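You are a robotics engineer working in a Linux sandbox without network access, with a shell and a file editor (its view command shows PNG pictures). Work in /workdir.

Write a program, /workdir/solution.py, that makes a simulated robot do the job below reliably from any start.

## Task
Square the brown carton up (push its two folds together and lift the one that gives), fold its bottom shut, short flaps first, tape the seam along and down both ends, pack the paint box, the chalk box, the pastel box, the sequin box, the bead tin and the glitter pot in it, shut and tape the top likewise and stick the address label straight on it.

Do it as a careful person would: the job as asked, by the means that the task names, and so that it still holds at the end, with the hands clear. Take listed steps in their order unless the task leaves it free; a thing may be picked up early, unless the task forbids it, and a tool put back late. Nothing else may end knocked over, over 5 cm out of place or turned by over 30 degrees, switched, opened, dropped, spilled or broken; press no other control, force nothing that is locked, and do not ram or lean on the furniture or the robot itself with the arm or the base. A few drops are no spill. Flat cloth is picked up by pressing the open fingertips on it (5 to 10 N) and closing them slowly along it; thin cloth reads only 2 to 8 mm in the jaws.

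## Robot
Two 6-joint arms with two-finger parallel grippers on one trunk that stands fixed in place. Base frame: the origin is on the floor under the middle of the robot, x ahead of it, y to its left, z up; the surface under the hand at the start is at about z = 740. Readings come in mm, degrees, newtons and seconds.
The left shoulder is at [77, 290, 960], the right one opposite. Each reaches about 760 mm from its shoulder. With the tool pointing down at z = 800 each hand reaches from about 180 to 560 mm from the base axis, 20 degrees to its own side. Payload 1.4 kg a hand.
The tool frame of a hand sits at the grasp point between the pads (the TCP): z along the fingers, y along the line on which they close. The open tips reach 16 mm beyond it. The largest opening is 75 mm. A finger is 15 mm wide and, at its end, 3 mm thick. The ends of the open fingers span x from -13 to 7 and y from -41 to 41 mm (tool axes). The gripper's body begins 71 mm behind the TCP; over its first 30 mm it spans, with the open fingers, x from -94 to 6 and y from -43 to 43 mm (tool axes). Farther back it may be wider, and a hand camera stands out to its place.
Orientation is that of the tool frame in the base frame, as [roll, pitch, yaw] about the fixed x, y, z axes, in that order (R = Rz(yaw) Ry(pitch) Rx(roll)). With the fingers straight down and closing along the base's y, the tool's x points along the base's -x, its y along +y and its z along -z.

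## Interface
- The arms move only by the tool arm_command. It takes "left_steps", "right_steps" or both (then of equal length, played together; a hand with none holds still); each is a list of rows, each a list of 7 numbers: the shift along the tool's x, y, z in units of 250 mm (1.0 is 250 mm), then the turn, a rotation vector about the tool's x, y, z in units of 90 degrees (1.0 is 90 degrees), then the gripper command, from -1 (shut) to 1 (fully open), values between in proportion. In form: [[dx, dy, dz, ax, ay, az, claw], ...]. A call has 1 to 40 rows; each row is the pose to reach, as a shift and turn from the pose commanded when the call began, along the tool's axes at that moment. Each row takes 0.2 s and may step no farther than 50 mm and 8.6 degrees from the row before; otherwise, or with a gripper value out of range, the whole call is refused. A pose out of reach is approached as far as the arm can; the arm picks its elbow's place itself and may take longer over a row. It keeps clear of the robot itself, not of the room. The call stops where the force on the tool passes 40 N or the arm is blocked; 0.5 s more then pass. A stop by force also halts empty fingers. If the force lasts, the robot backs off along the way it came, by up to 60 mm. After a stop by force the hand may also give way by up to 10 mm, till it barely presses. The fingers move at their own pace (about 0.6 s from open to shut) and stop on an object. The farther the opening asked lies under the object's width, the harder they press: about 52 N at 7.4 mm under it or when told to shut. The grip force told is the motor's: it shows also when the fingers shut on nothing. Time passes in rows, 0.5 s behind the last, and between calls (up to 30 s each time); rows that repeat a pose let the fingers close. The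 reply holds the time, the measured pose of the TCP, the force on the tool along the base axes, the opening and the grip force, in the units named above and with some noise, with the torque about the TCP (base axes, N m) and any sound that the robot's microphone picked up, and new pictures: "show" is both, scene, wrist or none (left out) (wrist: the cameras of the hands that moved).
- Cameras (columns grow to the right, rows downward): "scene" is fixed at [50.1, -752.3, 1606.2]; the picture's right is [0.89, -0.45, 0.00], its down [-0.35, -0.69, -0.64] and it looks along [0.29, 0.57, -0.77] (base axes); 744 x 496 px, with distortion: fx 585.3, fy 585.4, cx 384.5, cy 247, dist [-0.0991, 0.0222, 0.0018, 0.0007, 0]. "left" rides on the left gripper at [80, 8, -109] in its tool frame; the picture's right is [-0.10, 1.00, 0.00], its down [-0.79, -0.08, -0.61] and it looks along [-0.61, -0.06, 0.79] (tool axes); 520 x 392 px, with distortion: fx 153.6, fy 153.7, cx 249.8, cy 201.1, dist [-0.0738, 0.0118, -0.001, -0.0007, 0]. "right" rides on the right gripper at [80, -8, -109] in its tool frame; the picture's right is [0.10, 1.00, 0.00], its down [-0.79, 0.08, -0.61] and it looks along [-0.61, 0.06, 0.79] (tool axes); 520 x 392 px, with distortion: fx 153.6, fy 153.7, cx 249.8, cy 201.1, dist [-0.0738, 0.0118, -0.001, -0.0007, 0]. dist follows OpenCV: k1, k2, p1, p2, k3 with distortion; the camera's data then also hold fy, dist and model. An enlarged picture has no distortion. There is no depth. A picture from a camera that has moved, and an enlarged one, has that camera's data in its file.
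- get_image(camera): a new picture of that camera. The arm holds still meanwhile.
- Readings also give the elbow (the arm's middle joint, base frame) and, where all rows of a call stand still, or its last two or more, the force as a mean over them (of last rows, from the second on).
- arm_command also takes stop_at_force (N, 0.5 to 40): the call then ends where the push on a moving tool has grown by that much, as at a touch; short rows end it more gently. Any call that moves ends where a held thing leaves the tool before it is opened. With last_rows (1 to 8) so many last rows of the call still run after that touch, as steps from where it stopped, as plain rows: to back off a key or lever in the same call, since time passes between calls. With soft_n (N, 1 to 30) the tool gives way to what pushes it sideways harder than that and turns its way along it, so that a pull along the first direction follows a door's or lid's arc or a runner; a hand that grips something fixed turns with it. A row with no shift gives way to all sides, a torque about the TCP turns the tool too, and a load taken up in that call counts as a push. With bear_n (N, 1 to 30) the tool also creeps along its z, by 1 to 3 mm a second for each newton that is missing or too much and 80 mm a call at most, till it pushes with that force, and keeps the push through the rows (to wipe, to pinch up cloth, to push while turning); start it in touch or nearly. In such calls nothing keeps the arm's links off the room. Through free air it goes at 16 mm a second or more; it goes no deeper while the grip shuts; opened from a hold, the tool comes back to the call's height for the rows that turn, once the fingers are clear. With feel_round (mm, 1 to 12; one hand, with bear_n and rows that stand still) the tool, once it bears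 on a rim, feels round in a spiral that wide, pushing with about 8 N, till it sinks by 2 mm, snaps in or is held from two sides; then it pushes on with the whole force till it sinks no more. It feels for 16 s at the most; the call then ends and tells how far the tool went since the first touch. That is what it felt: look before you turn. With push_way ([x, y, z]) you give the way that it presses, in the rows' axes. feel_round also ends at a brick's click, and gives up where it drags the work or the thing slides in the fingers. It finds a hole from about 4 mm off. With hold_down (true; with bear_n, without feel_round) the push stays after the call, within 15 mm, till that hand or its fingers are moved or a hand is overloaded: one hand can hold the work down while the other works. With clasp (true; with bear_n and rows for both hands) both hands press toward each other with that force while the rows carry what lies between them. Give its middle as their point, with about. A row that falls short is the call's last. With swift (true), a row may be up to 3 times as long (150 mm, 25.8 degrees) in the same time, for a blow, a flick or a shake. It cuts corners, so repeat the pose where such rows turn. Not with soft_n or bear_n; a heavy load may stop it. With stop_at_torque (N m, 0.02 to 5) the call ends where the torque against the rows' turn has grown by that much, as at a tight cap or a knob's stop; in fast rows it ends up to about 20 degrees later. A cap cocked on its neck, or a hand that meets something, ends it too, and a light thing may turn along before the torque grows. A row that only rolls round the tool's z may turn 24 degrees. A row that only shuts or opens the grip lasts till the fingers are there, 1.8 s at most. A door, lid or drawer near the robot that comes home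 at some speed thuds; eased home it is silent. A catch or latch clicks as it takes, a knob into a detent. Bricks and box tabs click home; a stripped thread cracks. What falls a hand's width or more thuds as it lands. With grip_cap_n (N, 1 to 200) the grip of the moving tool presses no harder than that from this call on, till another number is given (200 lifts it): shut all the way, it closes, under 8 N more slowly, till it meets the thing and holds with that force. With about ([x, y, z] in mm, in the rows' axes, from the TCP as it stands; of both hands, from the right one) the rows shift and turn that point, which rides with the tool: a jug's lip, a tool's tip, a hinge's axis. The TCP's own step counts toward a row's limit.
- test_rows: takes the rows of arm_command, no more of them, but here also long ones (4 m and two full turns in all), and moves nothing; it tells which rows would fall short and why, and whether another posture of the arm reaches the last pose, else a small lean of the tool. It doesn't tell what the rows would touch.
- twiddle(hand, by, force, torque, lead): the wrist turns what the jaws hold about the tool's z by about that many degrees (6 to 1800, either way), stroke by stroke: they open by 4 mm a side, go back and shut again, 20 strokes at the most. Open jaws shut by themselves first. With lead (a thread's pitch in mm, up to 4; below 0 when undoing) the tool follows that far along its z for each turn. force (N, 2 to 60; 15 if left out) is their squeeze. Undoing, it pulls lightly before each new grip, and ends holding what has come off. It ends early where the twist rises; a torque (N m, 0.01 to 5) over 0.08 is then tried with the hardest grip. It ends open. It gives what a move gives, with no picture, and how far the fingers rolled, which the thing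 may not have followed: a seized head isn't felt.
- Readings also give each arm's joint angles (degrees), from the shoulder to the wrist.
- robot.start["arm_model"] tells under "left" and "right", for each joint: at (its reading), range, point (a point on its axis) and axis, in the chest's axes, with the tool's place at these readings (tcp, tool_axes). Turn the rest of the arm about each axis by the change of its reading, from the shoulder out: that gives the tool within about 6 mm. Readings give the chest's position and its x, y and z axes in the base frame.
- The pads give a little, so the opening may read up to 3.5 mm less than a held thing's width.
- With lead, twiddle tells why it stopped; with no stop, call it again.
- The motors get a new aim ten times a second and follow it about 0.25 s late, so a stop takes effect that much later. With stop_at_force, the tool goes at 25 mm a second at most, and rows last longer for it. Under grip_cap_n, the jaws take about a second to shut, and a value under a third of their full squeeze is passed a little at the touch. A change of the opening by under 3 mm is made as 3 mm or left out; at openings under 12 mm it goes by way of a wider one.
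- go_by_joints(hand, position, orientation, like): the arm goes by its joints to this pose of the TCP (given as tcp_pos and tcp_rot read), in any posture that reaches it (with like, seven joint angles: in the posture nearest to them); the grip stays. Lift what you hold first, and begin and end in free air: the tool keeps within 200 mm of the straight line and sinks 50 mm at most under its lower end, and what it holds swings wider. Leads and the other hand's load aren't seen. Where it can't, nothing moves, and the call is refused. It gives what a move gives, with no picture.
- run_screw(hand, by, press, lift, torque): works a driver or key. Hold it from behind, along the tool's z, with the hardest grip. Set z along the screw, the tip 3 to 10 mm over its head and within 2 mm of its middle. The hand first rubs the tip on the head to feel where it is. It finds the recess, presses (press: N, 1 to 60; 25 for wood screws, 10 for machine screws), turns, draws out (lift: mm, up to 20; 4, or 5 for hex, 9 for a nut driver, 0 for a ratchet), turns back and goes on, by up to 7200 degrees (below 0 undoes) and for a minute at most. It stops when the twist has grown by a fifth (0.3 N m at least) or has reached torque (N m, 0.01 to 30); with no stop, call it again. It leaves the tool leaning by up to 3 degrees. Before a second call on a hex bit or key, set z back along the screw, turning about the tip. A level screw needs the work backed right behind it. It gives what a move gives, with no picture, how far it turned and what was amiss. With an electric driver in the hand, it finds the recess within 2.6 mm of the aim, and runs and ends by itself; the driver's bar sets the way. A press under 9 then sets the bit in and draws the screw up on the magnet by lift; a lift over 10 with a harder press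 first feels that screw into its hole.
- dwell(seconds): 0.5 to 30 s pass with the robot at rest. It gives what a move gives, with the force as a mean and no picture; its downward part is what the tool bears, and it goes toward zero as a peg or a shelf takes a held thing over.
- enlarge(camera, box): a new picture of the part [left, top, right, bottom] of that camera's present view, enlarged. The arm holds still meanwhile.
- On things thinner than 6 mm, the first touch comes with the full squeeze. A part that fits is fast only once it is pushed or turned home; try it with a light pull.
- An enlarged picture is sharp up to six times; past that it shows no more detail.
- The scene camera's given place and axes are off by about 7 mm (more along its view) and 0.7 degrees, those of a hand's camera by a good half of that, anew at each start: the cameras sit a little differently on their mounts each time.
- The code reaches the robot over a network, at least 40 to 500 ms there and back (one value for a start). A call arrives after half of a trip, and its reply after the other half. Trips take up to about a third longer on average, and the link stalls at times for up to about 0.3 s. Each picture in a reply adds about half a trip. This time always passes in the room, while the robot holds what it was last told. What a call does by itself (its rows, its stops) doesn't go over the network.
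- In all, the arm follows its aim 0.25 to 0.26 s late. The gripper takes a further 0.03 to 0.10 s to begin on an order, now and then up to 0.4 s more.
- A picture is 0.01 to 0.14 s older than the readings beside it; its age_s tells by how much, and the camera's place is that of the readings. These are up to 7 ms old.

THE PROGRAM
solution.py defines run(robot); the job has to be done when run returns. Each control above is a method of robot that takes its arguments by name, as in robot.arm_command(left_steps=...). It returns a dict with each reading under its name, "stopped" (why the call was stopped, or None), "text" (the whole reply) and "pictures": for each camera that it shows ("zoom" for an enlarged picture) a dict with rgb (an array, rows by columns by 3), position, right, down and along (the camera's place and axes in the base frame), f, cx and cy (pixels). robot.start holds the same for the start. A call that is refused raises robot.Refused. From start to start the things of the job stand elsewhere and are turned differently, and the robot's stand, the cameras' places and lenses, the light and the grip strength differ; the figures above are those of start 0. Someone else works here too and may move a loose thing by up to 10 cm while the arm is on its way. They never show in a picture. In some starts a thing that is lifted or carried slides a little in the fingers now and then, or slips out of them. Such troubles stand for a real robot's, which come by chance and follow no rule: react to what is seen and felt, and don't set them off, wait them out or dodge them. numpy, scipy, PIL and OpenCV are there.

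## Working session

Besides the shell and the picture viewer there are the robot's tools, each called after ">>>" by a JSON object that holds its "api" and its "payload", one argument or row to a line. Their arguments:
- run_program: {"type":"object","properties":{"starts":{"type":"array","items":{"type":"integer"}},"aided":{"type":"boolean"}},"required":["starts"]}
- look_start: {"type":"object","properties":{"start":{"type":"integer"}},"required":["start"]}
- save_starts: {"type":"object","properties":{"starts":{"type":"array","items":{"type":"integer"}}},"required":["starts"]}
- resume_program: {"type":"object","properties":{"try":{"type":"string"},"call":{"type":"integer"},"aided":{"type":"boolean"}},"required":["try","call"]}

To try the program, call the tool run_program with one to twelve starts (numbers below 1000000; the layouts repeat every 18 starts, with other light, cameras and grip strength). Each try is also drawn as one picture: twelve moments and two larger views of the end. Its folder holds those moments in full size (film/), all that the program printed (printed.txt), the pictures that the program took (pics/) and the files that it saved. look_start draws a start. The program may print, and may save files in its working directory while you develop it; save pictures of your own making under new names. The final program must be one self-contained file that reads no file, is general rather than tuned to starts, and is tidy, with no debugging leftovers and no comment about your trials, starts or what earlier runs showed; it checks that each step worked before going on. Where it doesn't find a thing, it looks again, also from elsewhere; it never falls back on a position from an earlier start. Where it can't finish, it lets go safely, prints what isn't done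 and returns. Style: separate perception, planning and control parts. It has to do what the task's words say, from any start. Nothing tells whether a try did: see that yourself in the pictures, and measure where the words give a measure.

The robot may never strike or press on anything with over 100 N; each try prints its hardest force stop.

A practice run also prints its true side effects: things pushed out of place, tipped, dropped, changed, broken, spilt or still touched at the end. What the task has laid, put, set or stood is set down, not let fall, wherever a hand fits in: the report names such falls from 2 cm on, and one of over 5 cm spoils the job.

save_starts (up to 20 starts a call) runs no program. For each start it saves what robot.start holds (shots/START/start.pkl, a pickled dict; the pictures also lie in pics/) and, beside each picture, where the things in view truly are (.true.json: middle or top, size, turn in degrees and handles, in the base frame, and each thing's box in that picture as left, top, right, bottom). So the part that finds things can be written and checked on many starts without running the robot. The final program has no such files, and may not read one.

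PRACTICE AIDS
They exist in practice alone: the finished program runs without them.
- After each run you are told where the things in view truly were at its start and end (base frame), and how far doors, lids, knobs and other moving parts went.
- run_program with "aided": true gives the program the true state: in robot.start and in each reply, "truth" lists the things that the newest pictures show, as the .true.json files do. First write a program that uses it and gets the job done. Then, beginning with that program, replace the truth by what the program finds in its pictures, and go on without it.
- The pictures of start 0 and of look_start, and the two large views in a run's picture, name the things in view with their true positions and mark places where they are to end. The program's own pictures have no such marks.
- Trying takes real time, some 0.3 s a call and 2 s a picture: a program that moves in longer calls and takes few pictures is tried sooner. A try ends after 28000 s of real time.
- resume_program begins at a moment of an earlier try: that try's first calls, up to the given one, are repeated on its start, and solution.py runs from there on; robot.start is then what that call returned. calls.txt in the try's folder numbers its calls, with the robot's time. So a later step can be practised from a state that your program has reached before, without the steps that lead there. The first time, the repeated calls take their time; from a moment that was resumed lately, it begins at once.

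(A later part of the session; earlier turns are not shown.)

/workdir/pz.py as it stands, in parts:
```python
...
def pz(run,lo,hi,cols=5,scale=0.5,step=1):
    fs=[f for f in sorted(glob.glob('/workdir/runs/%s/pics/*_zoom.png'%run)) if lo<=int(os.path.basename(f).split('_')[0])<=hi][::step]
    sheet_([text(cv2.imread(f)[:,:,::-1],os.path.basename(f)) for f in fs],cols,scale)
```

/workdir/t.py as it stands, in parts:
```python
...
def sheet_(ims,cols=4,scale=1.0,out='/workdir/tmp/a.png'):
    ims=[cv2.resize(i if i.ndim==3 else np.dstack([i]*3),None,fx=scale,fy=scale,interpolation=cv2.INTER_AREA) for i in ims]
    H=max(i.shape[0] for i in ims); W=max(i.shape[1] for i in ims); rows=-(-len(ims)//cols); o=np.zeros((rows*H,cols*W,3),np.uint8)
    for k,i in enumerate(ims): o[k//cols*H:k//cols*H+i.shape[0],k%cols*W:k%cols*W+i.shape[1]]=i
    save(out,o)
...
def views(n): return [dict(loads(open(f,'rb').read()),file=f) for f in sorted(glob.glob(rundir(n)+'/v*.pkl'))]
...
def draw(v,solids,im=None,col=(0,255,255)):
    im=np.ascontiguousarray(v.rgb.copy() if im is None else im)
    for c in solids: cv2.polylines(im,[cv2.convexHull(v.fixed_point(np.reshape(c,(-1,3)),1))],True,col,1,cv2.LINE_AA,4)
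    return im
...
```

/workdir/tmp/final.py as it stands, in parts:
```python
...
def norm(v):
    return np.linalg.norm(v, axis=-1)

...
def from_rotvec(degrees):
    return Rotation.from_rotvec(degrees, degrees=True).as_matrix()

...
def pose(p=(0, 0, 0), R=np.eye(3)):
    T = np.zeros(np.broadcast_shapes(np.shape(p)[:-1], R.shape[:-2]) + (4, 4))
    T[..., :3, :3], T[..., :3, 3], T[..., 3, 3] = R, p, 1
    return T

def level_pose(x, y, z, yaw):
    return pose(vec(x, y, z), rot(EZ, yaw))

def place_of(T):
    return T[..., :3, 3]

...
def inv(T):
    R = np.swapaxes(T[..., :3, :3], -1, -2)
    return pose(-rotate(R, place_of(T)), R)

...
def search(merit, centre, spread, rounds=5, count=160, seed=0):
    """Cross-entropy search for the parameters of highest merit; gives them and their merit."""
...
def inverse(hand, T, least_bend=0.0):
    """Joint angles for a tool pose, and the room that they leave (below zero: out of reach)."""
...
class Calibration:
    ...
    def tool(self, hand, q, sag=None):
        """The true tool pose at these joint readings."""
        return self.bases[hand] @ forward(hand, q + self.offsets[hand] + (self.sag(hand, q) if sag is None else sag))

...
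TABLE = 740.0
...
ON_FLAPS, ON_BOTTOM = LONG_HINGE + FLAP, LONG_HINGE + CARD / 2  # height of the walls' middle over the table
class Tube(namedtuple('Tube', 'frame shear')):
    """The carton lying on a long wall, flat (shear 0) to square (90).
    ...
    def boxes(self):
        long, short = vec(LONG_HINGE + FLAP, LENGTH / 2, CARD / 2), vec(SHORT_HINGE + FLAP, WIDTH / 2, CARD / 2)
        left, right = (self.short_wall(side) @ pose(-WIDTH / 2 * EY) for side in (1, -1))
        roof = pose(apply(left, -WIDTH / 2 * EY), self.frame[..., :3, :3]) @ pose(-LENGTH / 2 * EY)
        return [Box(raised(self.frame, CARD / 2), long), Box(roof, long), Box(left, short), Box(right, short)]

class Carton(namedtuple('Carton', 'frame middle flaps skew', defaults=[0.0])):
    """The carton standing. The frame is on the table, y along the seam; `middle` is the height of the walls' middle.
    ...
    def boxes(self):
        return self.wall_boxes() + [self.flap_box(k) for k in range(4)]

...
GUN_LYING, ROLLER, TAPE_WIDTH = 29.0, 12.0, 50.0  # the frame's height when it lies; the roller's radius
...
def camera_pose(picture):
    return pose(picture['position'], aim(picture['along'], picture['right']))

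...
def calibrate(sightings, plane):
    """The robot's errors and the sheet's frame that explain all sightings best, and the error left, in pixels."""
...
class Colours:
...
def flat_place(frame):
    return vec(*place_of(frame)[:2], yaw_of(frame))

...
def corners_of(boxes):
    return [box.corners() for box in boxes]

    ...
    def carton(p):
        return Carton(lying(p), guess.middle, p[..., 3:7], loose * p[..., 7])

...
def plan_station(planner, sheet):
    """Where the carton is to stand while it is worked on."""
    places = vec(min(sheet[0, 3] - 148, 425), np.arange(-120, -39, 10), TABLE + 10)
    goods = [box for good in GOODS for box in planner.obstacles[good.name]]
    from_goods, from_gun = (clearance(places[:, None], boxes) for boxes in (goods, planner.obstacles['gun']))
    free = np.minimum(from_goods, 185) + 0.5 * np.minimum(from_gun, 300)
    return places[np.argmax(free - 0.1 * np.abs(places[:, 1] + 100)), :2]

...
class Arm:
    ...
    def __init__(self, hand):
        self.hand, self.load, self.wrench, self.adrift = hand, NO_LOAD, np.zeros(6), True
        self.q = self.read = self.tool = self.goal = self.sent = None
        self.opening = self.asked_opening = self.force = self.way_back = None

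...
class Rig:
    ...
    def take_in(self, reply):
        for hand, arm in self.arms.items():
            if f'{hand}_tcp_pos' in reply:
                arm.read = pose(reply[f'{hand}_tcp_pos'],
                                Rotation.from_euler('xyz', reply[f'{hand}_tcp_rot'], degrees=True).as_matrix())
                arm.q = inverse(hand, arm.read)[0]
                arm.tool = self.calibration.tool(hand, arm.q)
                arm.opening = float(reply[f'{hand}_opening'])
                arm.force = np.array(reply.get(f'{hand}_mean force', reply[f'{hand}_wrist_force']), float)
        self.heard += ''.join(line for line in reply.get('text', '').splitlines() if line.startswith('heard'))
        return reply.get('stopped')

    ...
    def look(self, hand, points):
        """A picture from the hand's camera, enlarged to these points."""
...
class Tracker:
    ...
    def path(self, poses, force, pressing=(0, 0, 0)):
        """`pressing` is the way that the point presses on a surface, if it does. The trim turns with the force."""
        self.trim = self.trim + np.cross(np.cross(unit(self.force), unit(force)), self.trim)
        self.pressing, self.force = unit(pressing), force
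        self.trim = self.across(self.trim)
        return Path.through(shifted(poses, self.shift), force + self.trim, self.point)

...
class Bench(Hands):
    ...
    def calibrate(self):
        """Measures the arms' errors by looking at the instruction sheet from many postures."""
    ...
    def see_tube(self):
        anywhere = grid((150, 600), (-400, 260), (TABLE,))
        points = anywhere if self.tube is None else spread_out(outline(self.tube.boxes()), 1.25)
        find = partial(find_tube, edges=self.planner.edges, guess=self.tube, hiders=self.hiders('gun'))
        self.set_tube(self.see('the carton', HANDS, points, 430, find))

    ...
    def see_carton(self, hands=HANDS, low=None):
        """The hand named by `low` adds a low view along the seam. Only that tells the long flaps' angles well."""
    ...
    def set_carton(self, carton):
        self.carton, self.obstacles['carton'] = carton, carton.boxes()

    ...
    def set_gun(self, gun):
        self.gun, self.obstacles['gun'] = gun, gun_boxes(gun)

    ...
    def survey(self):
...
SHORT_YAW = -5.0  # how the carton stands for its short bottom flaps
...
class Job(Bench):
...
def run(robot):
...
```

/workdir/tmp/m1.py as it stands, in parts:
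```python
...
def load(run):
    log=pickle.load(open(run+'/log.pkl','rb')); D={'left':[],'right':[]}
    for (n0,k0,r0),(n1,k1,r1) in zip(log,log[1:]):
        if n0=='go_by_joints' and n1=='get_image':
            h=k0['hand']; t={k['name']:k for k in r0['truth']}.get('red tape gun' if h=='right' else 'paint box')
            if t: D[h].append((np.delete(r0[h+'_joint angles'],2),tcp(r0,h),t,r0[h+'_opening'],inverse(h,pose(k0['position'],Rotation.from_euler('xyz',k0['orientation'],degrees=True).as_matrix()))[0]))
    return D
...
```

```bash
cd /workdir && cat > replay.py <<'E'
# offline: rebuilds a Job from the pictures that a final build saved
from t import *
def say(*a): print(*a)
import t as _t; _t.say=lambda *a:None; _t._d=lambda *a:None
def picture(f):
    p=json.load(open(f[:-3]+'json')); p['rgb']=cv2.imread(f)[:,:,::-1].copy(); return p
class Replay:
    n=0; fresh={}
    class Refused(Exception): pass
    def __init__(s,run):
        s.dir='/workdir/runs/%s/pics/'%run; s.files=sorted(glob.glob(s.dir+'*_zoom.png'),key=s.num); s.k=0
        s.start=pickle.load(open('/workdir/shots/%s/start.pkl'%run.split('start')[1],'rb')); s.T={}; s.o={'left':75,'right':75}
        for h in s.o: s.T[h]=pose(s.start[h+'_tcp_pos'],Rotation.from_euler('xyz',s.start[h+'_tcp_rot'],degrees=True).as_matrix())
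    @staticmethod
    def num(f): return int(os.path.basename(f).split('_')[0])
    def seek(s,n): s.k=[s.num(f) for f in s.files].index(n)
    def r(s):
        d=dict(stopped=None,text='t: 0',t=0)
        for h,T in s.T.items(): d.update({h+'_tcp_pos':T[:3,3],h+'_tcp_rot':Rotation.from_matrix(T[:3,:3]).as_euler('xyz',degrees=True),h+'_wrist_force':[0,0,0],h+'_opening':s.o[h]})
        return d
    def arm_command(s,**k):
        for h in s.T:
            if h+'_steps' in k:
                w=np.array(k[h+'_steps']); s.T[h]=s.T[h]@pose(w[-1,:3]*250,from_rotvec(w[-1,3:6]*90)); s.o[h]=37.5*(w[-1,6]+1)
        return s.r()
    def go_by_joints(s,**k): return s.r()
    dwell=go_by_joints
    def enlarge(s,camera,box):
        f=s.files[s.k]; s.k+=1; p=picture(f); s.last=s.num(f); s.miss=norm(place_of(s.T[camera]@s.job.rig.lenses[camera].mount)-p['position'])
        if s.miss>25: print('  pic',s.last,camera,'planned view differs by %.0f'%s.miss)
        return dict(pictures=dict(zoom=p))
def rebuilt(run):
    R=Replay(run); j=R.job=Job(R); look=j.rig.look
    def synced(hand,points):
        p=picture(R.files[R.k]); a=j.arms[hand]; old=a.tool
        a.tool=j.rig.calibration.tool(hand,inverse(hand,camera_pose(p)@inv(j.rig.lenses[hand].mount))[0]); v=look(hand,points); a.tool=old; R.views.append(v); return v
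    R.views=[]; j.rig.look=synced
    j.calibrate(); j.survey(); return R,j
E
ls shots | tr '\n' ' '
```

```text
0 1 10 11 12 13 14 15 16 17 2 3 4 5 6 7 8 9 
```

>>> {"api": "save_starts", "payload": {
  "starts": [109,112]
}}

```text
shots/109: start.pkl, pics/000_scene.true.json, pics/000_right.true.json, pics/000_left.true.json
shots/112: start.pkl, pics/000_scene.true.json, pics/000_right.true.json, pics/000_left.true.json
```

```bash
cd /workdir && time ./py - <<'E'
from replay import *
R,j=rebuilt('095_start109')
print(R.last,j.rig.calibration.values,flat_place(j.sheet),flat_place(j.tube.frame))
j.station=plan_station(j.planner,j.sheet); print(j.station)
R.seek(150); j.gun=None; j.set_gun(level_pose(520,-420,TABLE+GUN_LYING,20))
R.seek(239); j.tube=Tube(level_pose(398,-80,TABLE,-5),90); j.see_tube(); print(flat_place(j.tube.frame),j.tube.shear)
j.see_tube(); print(flat_place(j.tube.frame),j.tube.shear)
j.set_carton(Carton(level_pose(*j.station,TABLE,SHORT_YAW),ON_FLAPS,np.zeros(4)))
ims=[]
for k in range(2):
    j.see_carton(); print(R.last,flat_place(j.carton.frame),j.carton.flaps,j.carton.skew)
    ims+=[draw(v,corners_of(j.carton.boxes())) for v in R.views[-2:]]
sheet_(ims,2,1.0)
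import dev_save
E
```

```text
75 [ 0.3  0.5  0.6  2.7  1.9 -0.5 -1.   4.9 -1.3 -0.1 -1.  -1.4  0.5 -1.7 -0.5 -0.1  0.  -0.1 -0.2  0.6  2.4 -2.1  0.5  0.9 -5.2 -0.1  0.3 -0.7  0.7  0.9 -1.4 -0.1  0.2
 -0. ] [ 584.9 -138.3  -88.6] [397.6 -86.4  -5.1]
[ 425. -120.]
  pic 239 left planned view differs by 57
  pic 241 right planned view differs by 42
[ 384.2 -143.   -11.4] 93.1154586862977
  pic 245 right planned view differs by 55
[ 384.7 -143.6  -11.4] 92.91773086828957
  pic 256 left planned view differs by 25
258 [ 418.8 -118.    -5. ] [0. 0. 0. 0.] -9.101759573777091
262 [ 420.  -117.8   -5. ] [0. 0. 0. 0.] -8.849659627507389Traceback (most recent call last):
  File "<stdin>", line 14, in <module>
ModuleNotFoundError: No module named 'dev_save'

real	0m43.520s
user	0m41.714s
sys	0m1.917s
```

View /workdir/tmp/a.png

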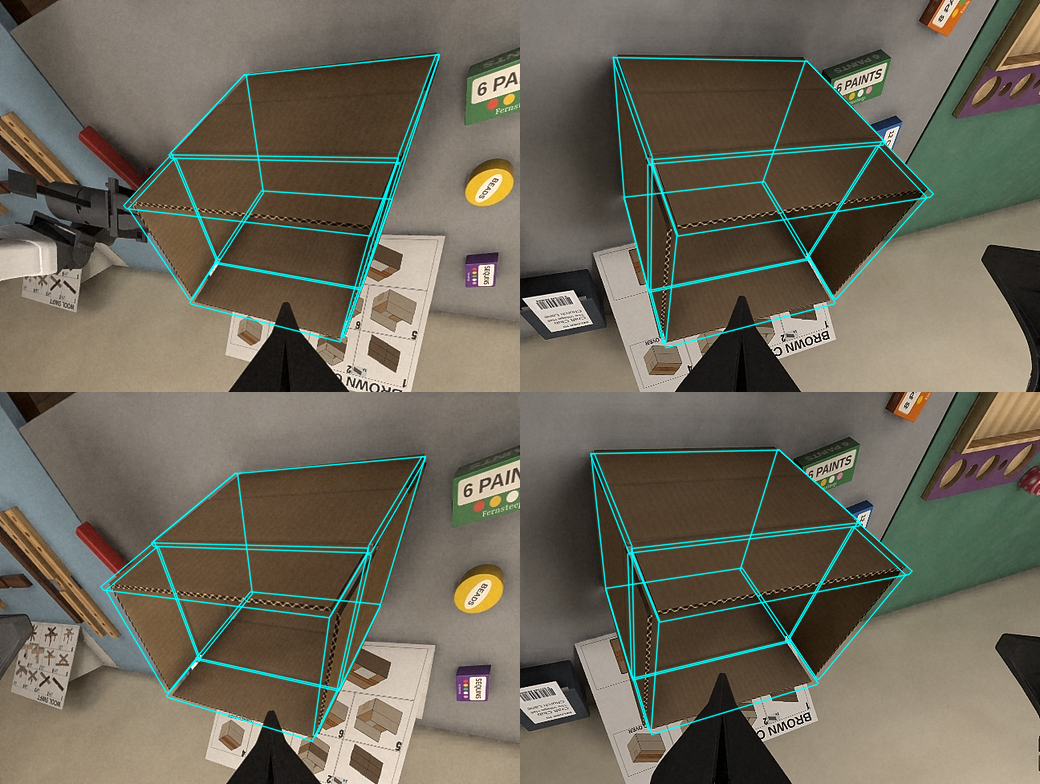

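```bash
cd /workdir && python3 - <<'E'
import re,glob
for d in sorted(glob.glob('runs/08[7-9]_*')+glob.glob('runs/09[0-4]_*')):
    try: s=open(d+'/dev.txt').read()
    except: continue
    m=re.search(r'== 3 stand.*?(?=== 5|== end)',s,re.S)
    if not m: continue
    t=m[0]; o=[]
    for l in t.split('\n'):
        a=re.search(r'SEE (\d+) carton \[(.*?)\] \[(.*?)\] sk (\S+) \|(.*)',l); b=re.search(r'SEE (\d+) tube \[.*?\] (\S+) \|(.*)',l)
        if a:
            w=re.search(r'lw:(\d+)',a[5]); o.append('%s:%s/%s%s'%(a[1],a[4],int(w[1])-90 if w else '?','F' if float(a[3].split()[0])>40 else ''))
        elif b: o.append('T'+b[2])
        elif 'TROUBLE' in l: o.append('!')
    print(d[5:],' '.join(o))
E
```

```text
087_start36 T93 140:-6/-6 144:-6/-6 176:0/-2F
087_start37 T95 193:0/0 197:1/0 226:0/0F
087_start39 T94 159:-1/-2 163:-1/-2 190:0/-2F
087_start40 T92 117:1/1 121:0/1 149:-0/0F
087_start41 T92 120:-4/-5 124:-4/-5 152:0/-2F
087_start44 T94 160:-1/-1 164:-1/-1 191:0/-1F
087_start48 T95 163:4/4 167:5/4 195:0/2F
087_start50 T92 117:-15/-15 121:-14/-15 140:2/1 167:0/1F
087_start51 T97 153:-2/-2 157:-2/-2 183:0/-2F
087_start52 T92 151:3/4 155:3/4 183:0/2F
087_start53 T94 178:-5/-5 182:-5/-5 210:0/-2F
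091_start54 T97 157:-11/-12 161:-11/-12 180:1/1 207:0/1F
091_start56 T92 117:3/3 121:3/3 148:-0/2F
091_start58 T92 117:2/2 121:2/2 149:0/2F
091_start60 T92 159:-1/-1 163:-1/-1 190:0/-1F
091_start61 T93 138:-15/-15 142:-15/-15 161:2/2 189:0/2F
091_start62 T95 157:-0/0 161:-0/0 188:0/0F
091_start63 T93 117:-12/-13 121:-13/-13 140:1/2 168:0/1F
091_start64 T96 159:2/2 163:2/2 190:0/2F
091_start65 T93 136:-2/-3 140:-3/-3 166:0/-2F
091_start67 T94 180:-7/-8 184:-7/-8 220:0/-2F
091_start68 T92 117:-10/-11 121:-10/-11 140:3/2 167:0/2F
091_start70 T90 169:1/2 173:1/2 200:0/2F
092_start72 T93 146:-10/-11 150:-10/-11 169:2/1 196:0/1F
092_start75 T94 147:-1/0 151:-0/0 179:0/0F
092_start79 T95 142:-11/-11 146:-11/-11 165:2/1 192:-0/1F
092_start80 T95 175:2/2 179:2/2 205:0/1F
092_start83 T95 140:-4/-4 144:-4/-4 173:0/-2F
092_start85 T94 161:-5/-6 165:-5/-6 198:-0/-2F
092_start86 T94 121:-14/-15 125:-15/-15 144:3/2 171:-0/2F
092_start87 T94 157:1/1 161:0/1 189:0/1F
092_start88 T92 146:-11/-10 150:-11/-10 ! 172:-12/-12 191:2/1 203:0/0 230:0/0F
094_start100 T95 163:-9/-10 167:-10/-10 186:3/3 213:0/2F
094_start101 T96 140:-6/-6 144:-6/-6 172:0/-2F
094_start102 T94 185:2/2 189:2/2 216:0/2F
094_start103 T94 179:-6/-7 183:-6/-7 214:0/-2F
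094_start104 T92 121:-10/-12 125:-11/-12 144:3/1 171:0/1F
094_start106 T93 153:1/2 157:1/2 184:0/2F
094_start107 T94 166:-5/-5 170:-4/-5 198:0/-2F
094_start92 T92 121:7/7 125:6/7 153:-0/2F
094_start95 T92 143:-15/-14 147:-15/-14 166:3/2 193:0/2F
094_start96 T94 163:0/0 167:0/0 195:0/0F
094_start97 T93 142:-13/-14 146:-14/-14 165:4/3 192:-0/2F
094_start98 T95 181:1/1 185:1/1 212:0/1F
```

```bash
cd /workdir && ls && wc -l m/*.py && cat m/h_job.py
```

```text
L
S
T
__pycache__
b
build.sh
dev.py
dry.py
dry2.py
ed.py
embed.py
exp
final
id
ideal.py
m
m_091
m_092
m_094
m_095
m_wrap
mk
mont.py
opt.py
pics
py
pz.py
replay.py
runs
shots
show
solution.py
src
start0
states2.py
t.py
tmp
tools.py
ugly.py
wrapl.py
   176 m/a_geo.py
   167 m/b_body.py
   163 m/c_things.py
   588 m/d_see.py
   207 m/e_plan.py
   488 m/e_plan2.py
   194 m/f_control.py
   291 m/g_job.py
   616 m/h_job.py
  2890 total
SHORT_YAW = -5.0  # how the carton stands for its short bottom flaps
PACKING_YAW = -27.0  # and for packing and its short top flaps
CREASE_SETS = 20.0  # seconds for which a fold is held
GOODS_BEAR = 35.0  # newtons of grip
FLIP_OFFSET = 38.0  # how far from the middle of its walls the carton is held to be turned over


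class Job(Bench):
    def __init__(self, robot):
        super().__init__(robot)
        self.station = self.gun_home = self.grip = None
        self.packed, self.reaches, self.label_laid = [], dict.fromkeys(GOODS, 0), False

    def steps(self):
        def closing(end):
            return [(f'fold the short {end} flaps', self.fold_short_flaps),
                    (f'fold the long {end} flaps', self.fold_long_flaps),
                    (f'tape the {end}', self.tape)]

        return ([('calibrate', self.calibrate), ('find the things', self.survey),
                 ('square the carton up', self.square_up),
                 ('stand it bottom up', self.stand_up)] + closing('bottom') + [('turn the carton over', self.turn_over)]
                + [(f'pack the {good.name}', lambda good=good: self.pack(good)) for good in GOODS]
                + closing('top')
                + [('put the tape gun back', self.return_gun), ('stick the label on', self.stick_label)])

    def attempt(self, name, step):
        """Does a step; after a trouble it lets go and begins anew, with fresh looks. Tells whether it got done."""
        for again in range(6):
            try:
                if again:
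                    self.let_go()
                step()
                return True
            except Exception as trouble:
                print(f'Trying to {name}: {trouble}')
                say('  TROUBLE', self.rig.robot.n, repr(trouble), traceback.format_exc().count('File'), [f.name + ':%d' % f.lineno for f in traceback.extract_tb(trouble.__traceback__)])
        return False

    def stand_back(self):
        self.let_go()
        for hand in HANDS:
            self.park(hand)

    # -------------------------------------------------------------------------------------------------- squaring up
    def square_up(self):
        lifts = itertools.cycle(((0, 0), (-2, 1), (0, 3), (1.5, 4)))
        for attempt in range(9):
            self.see_tube()
            if 84 <= self.tube.shear <= 104:
                return
            if not self.make_room():
                continue
            if self.tube.shear >= AJAR:
                self.push_over(136, 3 + 2 * attempt)
            else:
                offset, more = next(lifts)
                self.break_open(offset, min(FOLD_GIVES + more, strongest_push(self.tube.frame)))
        raise Trouble('the carton does not stay square')

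    def make_room(self):
        """Moves the gun out of the right hand's way, or the tube to a better place; tells if neither was needed."""
        cramped = squaring_room(self.planner, self.tube.frame).min() < (0 if self.tube.shear < FLAT else -20)
        goal = plan_tube_place(self.planner, self.tube) if cramped else self.tube.frame
        room = [Box.spanning(goal, (-70, -LENGTH / 2 - WIDTH - 35, 0), (70, 0, 100))]
        room += Tube(goal, 2).boxes() if cramped else []
        if any((box.distance(apply_each(self.gun, GUN_BALLS[:, :3])) < GUN_BALLS[:, 3]).any() for box in room):
            self.reach_gun()
            self.move_gun(room + self.tube.boxes())
        elif cramped:
            self.drag(plan_tube_drag(self.planner, self.tube, goal), WIDTH * sin(self.tube.shear))
            self.set_tube(Tube(goal, self.tube.shear / 2))
        else:
            return True
        return False

    def break_open(self, offset, force):
        """Pushes the two folds together and lifts the right one as it gives. `offset` raises the right tips."""
        left, right, across = self.arms['left'], self.arms['right'], self.tube.frame[:3, 1]
        stop, low_stop = (plan_stop(self.planner, self.tube, upright) for upright in (self.tube.shear < FLAT, False))
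        lift, forces = plan_lift(self.planner, self.tube, force)

        def squeeze(tool, push):
            holding = low_stop[1] if tool[2, 3] > TABLE + 150 else stop[1]
            resisting = -min(8 + push @ across, 20) * EZ - max(push @ across - 7, 0) * across
            self.move({'left': Path.through(holding, resisting),
                       'right': Path.through(tool, push)}, step=6, turn=3, hold=2)
            return apply(tool, FINGERTIP) - right.tip

        self.go('left', stop[0], 0)
        self.go('right', lift[0], 0)
        self.move({'left': raised(stop[1], 12), 'right': raised(lift[1], 12)}, step=12)
        self.move({'left': Path.through(stop[1], -5 * EZ), 'right': Path.through(lift[1], -4 * EZ)}, step=3, hold=2)
        arc, trim = raised(lift[2:], right.tip[2] - TABLE + offset), 0
        for _ in range(3):
            trim += 0.7 * (squeeze(shifted(arc[0], trim * EZ - 10 * across), 0 * across)[2] - trim)
        arc = shifted(arc, -across * (across @ squeeze(raised(arc[0], trim), 4 * across)))
        reached = next((k for k in range(len(arc)) if norm(squeeze(raised(arc[k], trim / (1 + k)), forces[k])) > 25),
                       len(arc) - 1)
        say('   spans', reached, norm(left.tip - right.tip))
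        if reached > 7 and norm(left.tip - right.tip) < LENGTH + WIDTH - 38:
            self.rig.wait(3)
            self.move({'right': shifted(arc[reached:7:-1], 8 * (EZ - across))}, step=8)
            self.set_tube(self.tube._replace(shear=45))
        else:
            for tool in arc[reached::-2]:
                squeeze(tool, 5 * across)
        self.move({'left': raised(left.goal, 4), 'right': shifted(right.goal, -20 * across)}, step=6)
        self.move({'left': low_stop[2], 'right': raised(right.goal, 50)}, step=12)

    def push_over(self, shear, seconds):
        """Leans the tube well past square and holds it there, since it springs back."""
        shears = np.r_[np.linspace(min(self.tube.shear, 90) - 6, 96, 5), STOP_UNTIL, 114, 124, shear]
        stop = plan_stop(self.planner, self.tube, False)
        push, forces = plan_shear(self.planner, self.tube, shears, FULL_OPENING)
        self.go('left', stop[0], 0)
        self.go('right', push[0], FULL_OPENING)
        self.move({'left': raised(stop[1], 12), 'right': push[1]}, step=12)
        self.move({'left': Path.through(stop[1], -4 * EZ)}, step=3, hold=1)
        self.move({'right': Path.through(push[2:8], forces[2:8])}, step=10, hold=2)
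        self.move({'left': stop[2]}, step=15)
        self.set_tube(self.tube._replace(shear=STOP_UNTIL))
        self.park('left')
        self.move({'right': Path.through(push[8:], forces[8:])}, step=6, hold=2)
        self.rig.wait(seconds)
        self.move({'right': Path.through(push[:5:-1], forces[:5:-1] / 2)}, step=8)
        self.move({'right': shifted(push[6], rotate(self.tube.frame, ((0, -35, 20), (0, -80, 50))))}, step=12)
        self.set_tube(self.tube._replace(shear=90))

    # ------------------------------------------------------------------------------------------ carrying the carton
    def carry(self, frames, rolls, half, body, spin, weight=0.7):
        """Takes the carton between the fingertips of both hands through these frames and rolls, and lets go of it."""
        def carton_at(frames, rolls):
            return [Box.spanning(turned(frames, EY, rolls), *body)]

        plans = {hand: plan_clasp(self.planner, hand, frames, rolls, half, spin, carton_at) for hand in HANDS}
        for hand in HANDS:
            self.go(hand, plans[hand][0], 0)
        self.move({hand: plans[hand][1] for hand in HANDS}, step=15)
        squeeze = {hand: -SIDE[hand] * (6 + weight / 2) * frames[:, :3, 1] for hand in HANDS}
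        self.move({hand: Path.through(plans[hand][2], squeeze[hand][0]) for hand in HANDS}, step=5, hold=2)
        across = apply(inv(frames[0]), self.arms['left'].tip) - apply(inv(frames[0]), self.arms['right'].tip)
        gripped = np.all(np.abs(across - 2 * half * EY) < (25, 12, 25))
        if gripped:
            self.move({hand: Path.through(plans[hand][3:-3], squeeze[hand][1:-1] + EZ * weight / 2) for hand in HANDS},
                      step=10, turn=4)
            self.move({hand: Path.through(plans[hand][-3], squeeze[hand][-1]) for hand in HANDS}, step=5, hold=2)
        out = [-2, -1] if gripped else [1, 0]
        self.move({hand: plans[hand][out] for hand in HANDS}, step=8)
        return gripped

    def stand_up(self):
        for _ in range(3):
            if self.carton is None:
                self.square_up()
                self.station = plan_station(self.planner, self.sheet)
                middle = vec(0, -cos(self.tube.shear), sin(self.tube.shear)) * WIDTH / 2 + EZ * CARD / 2
                grasp = self.tube.frame @ pose(middle)
                goal = level_pose(*self.station, TABLE, SHORT_YAW)
                frames = np.concatenate([raised(grasp, vec(0, 25)),
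                                         raised(goal, vec(*[175] * 7, ON_FLAPS + 8, ON_FLAPS - 3))])
                size = vec(ON_FLAPS, (LENGTH + CARD) / 2, (WIDTH + CARD) / 2)
                if not self.carry(frames, np.r_[0, 0, np.linspace(0, 92, 7), 92, 92], size[1], (-size, size), -35):
                    continue
                self.set_carton(Carton(goal, ON_FLAPS, np.zeros(4)))
            self.see_carton()
            if self.carton.flaps.max() < 35:
                return
            self.set_tube(Tube(self.carton.frame, 90))
            self.carton = None
        raise Trouble('the carton could not be stood up')

    def turn_over(self):
        """Rolls the carton end over end, held by its long walls near the open end; its weight does the last of it."""
        height = ON_FLAPS - FLIP_OFFSET
        size = vec((LENGTH + CARD) / 2, (WIDTH + CARD) / 2)
        for _ in range(4):
            if self.carton.middle == ON_BOTTOM:
                return self.turn_to(self.open_place())
            self.see_carton()
            grasp = turned(self.carton.facing(45).frame, EZ, -90)
            goal = level_pose(*self.station, TABLE, -18)
            down = ON_BOTTOM + FLIP_OFFSET
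            frames = np.concatenate([raised(grasp, height + vec(0, 25)),
                                     raised(goal, vec(*[185] * 11, down + 25, down - 3))])
            rolls = -np.r_[0, 0, np.linspace(0, 150, 11), 150, 150]
            if self.carry(frames, rolls, size[1], ((*-size, -height), (*size, down)), 15):
                self.set_carton(Carton(turned(goal, EZ, 90), ON_BOTTOM, np.zeros(4)))
        raise Trouble('the carton could not be taken by its sides')

    def open_place(self):
        """Where the carton belongs until its short flaps are folded."""
        if self.carton.middle == ON_FLAPS:
            return level_pose(*self.station, TABLE, SHORT_YAW)
        return level_pose(*packing_place(self.station, self.planner.edges), TABLE, PACKING_YAW)

    def turn_to(self, goal):
        """Slides the open carton to this frame and keeps it square, held by its upright long flaps.

        A flap bends before the carton follows it, so a pull that fell short is repeated to a point beyond the goal.
        """
        beyond = None
        for attempt in range(6):
            self.see_carton()
            self.set_carton(self.carton.facing(yaw_of(goal)))
            distance, angle = gap(self.carton.frame, goal)
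            if abs(self.carton.skew) > 8.5 and angle < 25:
                plans, result = plan_unskew(self.planner, self.carton, 8 + 6 * attempt), self.carton._replace(skew=0.0)
            elif distance > 16 + 3 * attempt or angle > 5:
                lacking = place_of(goal - self.carton.frame)
                beyond = np.zeros(3) if beyond is None else capped(beyond + 0.8 * lacking, 28)
                plans = dict([plan_turn(self.planner, self.carton, shifted(goal, beyond))])
                result = self.carton._replace(frame=goal)
            else:
                return
            for hand, poses in plans.items():
                self.pinch_flap(hand, poses)
            self.move({hand: poses[2:-1] for hand, poses in plans.items()}, step=10, turn=3, hold=2)
            self.set_carton(result)
            for hand in plans:
                self.release_flap(hand)
        raise Trouble('the carton could not be set right')

    def pinch_flap(self, hand, poses):
        self.go(hand, poses, 44)
        self.move({hand: poses[1]}, step=12, hold=1)
        if self.rig.shut(hand) < 1:
            self.rig.grip(hand, 44)
            raise Trouble('the fingers missed the flap')

    def release_flap(self, hand):
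        self.move({hand: self.arms[hand].goal}, hold=1)
        self.rig.grip(hand, 44)
        self.move({hand: raised(self.arms[hand].goal, 60)}, step=15)
        self.rig.shut(hand)

    def drag(self, plans, give=0.0):
        """Slides a thing under the fingertips, which go through these poses. It may first give way by `give`."""
        for hand, poses in plans.items():
            self.press(hand, poses[0], 8, 35 + give)
        pulls = {hand: 2.5 * unit(np.diff(apply(poses, FINGERTIP), axis=0)) - 8 * EZ for hand, poses in plans.items()}
        self.follow({hand: zip(plans[hand][1:], pulls[hand], itertools.repeat(-EZ)) for hand in plans}, 20,
                    step=8, hold=1)
        self.move({hand: raised(self.arms[hand].tool, vec(0, 5, 40)) for hand in plans}, step=8)

    def slide_to(self, goal, tolerance):
        """Slides the carton to this frame, clasped by its short or long walls. If neither can be clasped, it stays."""
        clasps = [(0, vec(WIDTH + CARD, LENGTH + CARD) / 2), (-90, vec(LENGTH + CARD, WIDTH + CARD) / 2)]
        clasps, height = clasps[::-1 if self.carton.middle == ON_FLAPS else 1], self.carton.middle + 27
        for _ in range(6):
            self.set_carton(self.carton.facing(yaw_of(goal)))
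            distance, angle = gap(self.carton.frame, goal)
            if distance < tolerance and angle < 0.3 * tolerance or not clasps:
                return
            turn, size = clasps[0]
            frames = turned(raised(between(self.carton.frame, goal, np.r_[0, np.linspace(0, 1, 7)]), height), EZ, turn)
            try:
                if self.carry(frames, np.zeros(8), size[1],
                              ((*-size, -height), (*size, self.carton.top - height)), 0, 0):
                    self.set_carton(self.carton._replace(frame=goal))
            except NoRoom:
                clasps.pop(0)
            self.see_carton()
        raise Trouble('the carton could not be slid into place')
< truncated lines 317-384 >
...me
                    self.lift('right', gun_load(self.grip), 90 * EZ)
                    self.obstacles['gun'] = []
                    return self.measure_grip()
                self.rig.grip('right', 52)
                self.move({'right': raised(grasp, 70)}, step=12)
            self.reach_gun()
        raise Trouble('the tape gun could not be gripped')

    def measure_grip(self):
        """The handle may slide in the fingers: sees how it lies in them now, if the camera is on the roll's side."""
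        arm = self.arms['right']
        if arm.opening < 15:
            raise Trouble('the tape gun has slipped out')
        if self.grip[3] == TAPING_GRIP[3]:
            view = self.rig.look('right', drum(arm.tool @ inv(gun_grip(self.grip)) @ HUB, 65, 0, 1))
            found = find_grip(view, arm.tool, self.grip)
            say('   grip', self.grip, found)
            if found is not None:
                self.grip, arm.load = found, gun_load(found)

    def lay_gun(self, place):
        self.go('right', raised(place @ gun_grip(self.grip), vec(70, 0)))
        self.measure_grip()
        grasp = place @ gun_grip(self.grip)
        self.set_down('right', grasp, 52)
        self.move({'right': raised(grasp, 70)}, step=12)
        self.set_gun(place)
        self.rig.shut('right')

    def move_gun(self, keep_clear):
        """Lays the gun clear of these boxes, and turned so that it can be taken for taping."""
        place = plan_gun_place(self.planner, self.gun, keep_clear)
        self.take_gun(TURNING_GRIP)
        self.lay_gun(place)

    def fetch_gun(self):
        """Takes the gun with the camera on the roller's side, after turning it on the table if the wrist needs that."""
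        for _ in range(3):
            self.reach_gun()
            if plan_gun_grasp(self.planner, self.gun, TAPING_GRIP)[1] >= -2:
                return self.take_gun(TAPING_GRIP)
            self.move_gun([block((*self.station - 165, TABLE), (*self.station + 165, 900))])
        raise Trouble('the tape gun could not be turned')

    def return_gun(self):
        for _ in range(3):
            self.reach_gun()
            distance, angle = gap(self.gun @ pose(GUN_CENTRE), self.gun_home @ pose(GUN_CENTRE))
            if distance < 20 and angle < 10:
                return
            self.take_gun(TURNING_GRIP)
            self.lay_gun(self.gun_home)
        raise Trouble('the tape gun is not back in its place')

    # ------------------------------------------------------------------------------------------------------- taping
    def hold_seam(self):
        """The left fingers press both long flaps flat."""
        self.fold_long_flaps()
        poses, openings, forces = plan_seam_hold(self.planner, self.carton,
                                                 min(self.carton.flaps[[1, 3]].min() - 3, 75))
        self.go('left', poses, FULL_OPENING)
        self.move({'left': poses[1]}, step=10, hold=1)
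        for tool, opening, force in zip(poses[2:], openings[2:], forces[2:]):
            self.move({'left': Path.through(tool, -force * EZ)}, step=6, hold=1, opening=opening)
        self.move({'left': Path.through(poses[-1], -22 * EZ)}, step=6, hold=2)
        self.set_carton(self.carton._replace(flaps=np.full(4, 90.0)))
        self.see_carton(['right'], low='right')
        if self.carton.flaps[[1, 3]].min() < 76:
            raise Trouble('the long flaps do not go down')
        self.set_carton(self.carton._replace(flaps=np.full(4, 90.0)))

    def press(self, hand, tool, force, height=35.0):
        self.go(hand, raised(tool, height), 0)
        self.move({hand: raised(tool, 8)}, step=10)
        self.move({hand: Path.through(tool, -force * EZ)}, step=4, hold=2)

    def lift_off(self, hand, height=35):
        self.move({hand: raised(self.arms[hand].goal, vec(3, height))}, step=8)

    def roll(self, tracker, stations, steady=True):
        """Takes the roller through stations: y, z, the handle's slope, and the push along y and z.

        Tape that is laid is heard to come off the roll; where it is not, the roller presses harder.
        """
        tracker.point, silent = place_of(inv(gun_grip(self.grip))), 0
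        for y, z, slope, *push in stations:
            tool, self.rig.heard = taping_pose(self.carton, y, z, slope) @ gun_grip(self.grip), ''
            force = rotate(self.carton.frame, (0, *push)) * (1 + 0.15 * min(silent, 3))
            for _ in range(3):
                self.move({'right': tracker.path(tool, force, force * steady)}, step=8, turn=3, hold=1)
                e = rotate(inv(self.carton.frame), apply(self.arms['right'].tool, tracker.point) - apply(self.arms['right'].goal, tracker.point))
                say('   roll', self.rig.robot.n, vec(y, z, slope).round(), 'off', e.round(), 'shift', rotate(inv(self.carton.frame), tracker.shift).round(), 'trim', rotate(inv(self.carton.frame), tracker.trim), self.rig.heard)
                if not steady or tracker.learn() < 5:
                    break
            silent = 0 if 'rip' in self.rig.heard else silent + 1
            if steady and y - self.roller_place(tracker)[0] > 28:
                raise Trouble('the roller is caught')

    def roller_place(self, tracker):
        """How far the roller is along the seam, and how high over the top."""
        _, y, z = apply(inv(self.carton.frame), apply(self.arms['right'].tool, tracker.point) - tracker.shift)
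        return y, z - self.carton.top

    def mount_edge(self, tracker, wall):
        """Raises the roller from the wall onto the top; pressed down any sooner, it would shove the carton."""
        for z in (10, 15, 21, 27):
            self.roll(tracker, [(-wall + 16, z, UPRIGHT, 1.2, -1.2)], False)
            if self.roller_place(tracker)[0] > -wall + 15:
                return
        raise Trouble('the roller does not get onto the top')

    def pass_edge(self, tracker, wall):
        """Rolls on till the roller sinks over the far edge; pulled in any sooner, it would run back along the top."""
        for aim_at in wall + vec(-12, -6, 0, 7, 14):
            self.roll(tracker, [(aim_at, ROLLER, LEANING, 0, -5)], False)
            y, z = self.roller_place(tracker)
            if y > wall - 14 and z < 5:
                return
        raise Trouble('the roller does not get over the edge')

    def tape(self):
        self.hold_seam()
        self.fetch_gun()
        gun_place, wall = self.gun, (LENGTH + CARD) / 2 + ROLLER
        ys = vec(-55, 0, 40, 80, 120, wall, wall)
        zs = vec(*[ROLLER] * 5, -10, -DOWN_THE_ENDS)
        gun_way = taping_pose(self.carton, ys, zs, slope_at(ys)) @ gun_grip(self.grip)
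        side = plan_press(self.planner, 'left', raised(self.carton.frame, self.carton.top), [(59, 87, 0)],
                          (-140, 38, -20), gun_way)[0]
        self.go('right', taping_pose(self.carton, -wall - 22, 25, UPRIGHT) @ gun_grip(self.grip))
        self.measure_grip()
        tracker = Tracker(self.arms['right'], gain=0.6)
        self.roll(tracker, [(-wall - 14, -DOWN_THE_ENDS, UPRIGHT, 0, 0)])
        self.roll(tracker, [(-wall, z, UPRIGHT, 4.5, 0) for z in np.linspace(-DOWN_THE_ENDS, -12, 4)])
        self.roll(tracker, [(-wall, -4, UPRIGHT, 3.8, 0)], False)
        self.mount_edge(tracker, wall)
        self.roll(tracker, [(y, ROLLER, UPRIGHT, 0, -5.5) for y in (-112, -95, -76)])
        self.lift_off('left')
        self.press('left', side, 22)
        for ys in (np.linspace(-55, 30, 5), np.linspace(50, 112, 4)):
            self.measure_grip()
            self.roll(tracker, [(y, ROLLER, slope_at(y), 0, -5.5) for y in ys])
        self.pass_edge(tracker, wall)
        self.roll(tracker, [(wall - 4, 9, LEANING, -3.5, -3.5), (wall, -1, LEANING, -4.5, 0)], False)
        self.roll(tracker, [(wall, z, LEANING, -5, 0) for z in np.linspace(-10, -DOWN_THE_ENDS, 4)])
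        tearing_off = ((14, -DOWN_THE_ENDS, 42), (23, -38, 62), (29, 5, 78), (30, 68, 80))
        self.roll(tracker, [(wall + out, z, slope, 0, 0) for out, z, slope in tearing_off], False)
        self.lift_off('left', 60)
        self.lay_gun(gun_place)
        self.check_tape()

    def check_tape(self):
        self.see_carton(low='left')
        if self.carton.flaps[[1, 3]].min() < 76:
            raise Trouble('the tape does not hold the flaps')
        views = []
        for pitch, turn in ((35, 32), (48, 15), (28, 48)):
            views += [self.view_along_seam('left', pitch), self.view_of_far_end(pitch - 10, turn)]
            say('   tape', taped_shares(views, self.carton))
            if min(taped_shares(views, self.carton)) > 0.85:
                return
        raise Trouble('the tape does not run along the whole seam and down both ends')

    # ------------------------------------------------------------------------------------------------------ packing
    def pack(self, good):
        """A good that has been lifted before may have slipped into the carton."""
        if self.obstacles[good.name] or not self.is_in_carton(good):
            self.fetch(good)
        self.packed.append(good)

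    def fetch(self, good):
        """The less room a grip leaves, the fewer times it is tried before the good is set where it is easy to take."""
        for _ in range(6):
            self.turn_to(self.open_place())
            self.obstacles['packed'] = [other.box(packed_pose(self.carton, other)) for other in self.packed]
            self.see_good(good)
            pick = plan_pick(self.planner, good, self.goods[good], packed_pose(self.carton, good, 9))
            say('   pick', pick.margin, pick.width, pick.here[:3, 2] * 57)
            self.reaches[good] += 1
            if pick.margin < min(3 * self.reaches[good] - 11, 0):
                self.bring_nearer(good)
            elif self.take(good, pick):
                return self.put(pick, plan_way_in(self.planner, pick, self.carton))
        raise Trouble(f'the {good.name} could not be packed')

    def bring_nearer(self, good):
        """Sets a good that is too far away or hemmed in where it is easy to take; the carton makes way if need be."""
        carton = self.carton.boxes()
        for attempt in range(3):
            pick = plan_pick(self.planner, good, self.goods[good], plan_staging(self.planner, good, carton), True)
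            say('   stage', pick.margin, pick.width, pick.here[:3, 2] * 57)
            if pick.margin >= -5 - 2 * attempt:
                break
            if attempt == 2:
                raise Trouble(f'the {good.name} lies out of reach')
            self.turn_to(plan_aside(self.planner, self.carton, place_of(self.goods[good])))
        if self.take(good, pick):
            self.put(pick, raised(pick.there, vec(60, 30)))
            self.set_good(good, pick.there @ inv(pick.grip))
            self.reaches[good] = 0

    def take(self, good, pick):
        """Grips and lifts the good, if a last look shows it in its place; tells whether it did."""
        frame = self.goods[good]
        self.go('left', backed(pick.here, vec(70, 0)), min(pick.width + 20, FULL_OPENING))
        found = find_good([self.rig.look('left', drum(frame, 70, 0, 30))], good, frame, 12)
        shift = place_of(found.value - frame)
        say('   last look', shift, '%.2f %.2f' % found[1:], _d(found.value, self.rig.robot.fresh.get(good.name)))
        if found.agreement < 0.25 or norm(shift) > 14:
            return False
        self.move({'left': backed(shifted(pick.here, shift), vec(35, 0))}, step=10, hold=2)
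        self.rig.shut('left', GOODS_BEAR)
        self.rig.wait(0.5)
        self.check_grip('left', pick.width)
        self.lift('left', good_load(good, pick), -70 * pick.here[:3, 2])
        self.obstacles[good.name] = []
        return True

    def put(self, pick, way):
        """Takes the good down this way, sets it down and comes back up."""
        self.go('left', np.concatenate([way, [pick.there]]))
        self.check_grip('left', pick.width)
        for first in range(1, len(way), 4):
            self.move({'left': way[first:first + 4]}, step=12, turn=3, hold=1)
            self.check_grip('left', pick.width)
            if gap(self.arms['left'].tool, self.arms['left'].goal)[0] > 20:
                raise Trouble('the left hand is caught on its way down')
        self.set_down('left', pick.there, pick.width + 7)
        self.move({'left': way[::-1]}, step=12, turn=4)
        self.rig.shut('left')

    # ---------------------------------------------------------------------------------------------------- the label
    def stick_label(self):
        if not self.label_laid:
            self.see_label()
            self.see_carton()
            self.slide_to(labelling_place(self.station, self.label), 20)
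            self.lay_label(self.take_label())
        label = self.see_label_over_carton(label_place(self.carton), 0)
        for tool in plan_press(self.planner, 'left', label, vec((38, 0, -38), 0, 0), (-120, 50, 0)):
            self.press('left', tool, 8)
            self.lift_off('left')

    def take_label(self):
        """Pinches the label's free end and peels it off the feeder; tells the hand's roll."""
        self.see_label()
        roll, poses = plan_label_pinch(self.planner, self.label, label_place(self.carton))
        self.go('right', poses, 30)
        self.move({'right': poses[1]}, step=8, hold=2)
        self.move({'right': poses[2]}, step=5, hold=2)
        self.rig.shut('right')
        self.lift('right', label_load(roll), 60 * EZ)
        return roll

    def lay_label(self, roll):
        """Lays the label down far end first. The left hand holds that end while the right one lets go."""
        right, place = self.arms['right'], label_place(self.carton)
        held = inv(label_tool(pose(), LABEL_PINCH, 0, 0, roll))
        self.go('right', label_tool(label_place(self.carton, -1), *LAYING[0], roll))
        aimed = place @ inv(self.see_label_over_carton(right.tool @ held, 8)) @ right.tool @ held
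        way = label_tool(aimed, *LAYING.T, roll)
        press = plan_press(self.planner, 'left', place, [(35, 0, 0)], (-120, 45, 0), way[-1:])[0]
        self.go('right', way)
        self.go('left', raised(press, 90), 0)
        self.move({'right': way[:2]}, step=8, hold=3)
        self.move({'right': way[2:]}, step=4, turn=3, hold=2)
        self.press('left', press, 8)
        self.label_laid, right.load = True, NO_LOAD
        self.rig.grip('right', 12)
        self.move({'right': label_tool(aimed, vec(-95, -110), vec(22, 70), 24, roll)}, step=6)
        self.lift_off('left')
        self.rig.shut('right')


def run(robot):
    job = Job(robot)
    steps = job.steps()
    for index, (name, step) in enumerate(steps):
        if not job.attempt(name, step):
            print('Not done: ' + '; '.join(name for name, _ in steps[index:]))
            break
    else:
        print('The carton is packed, taped and labelled.')
    job.attempt('take the hands clear', job.stand_back)
```

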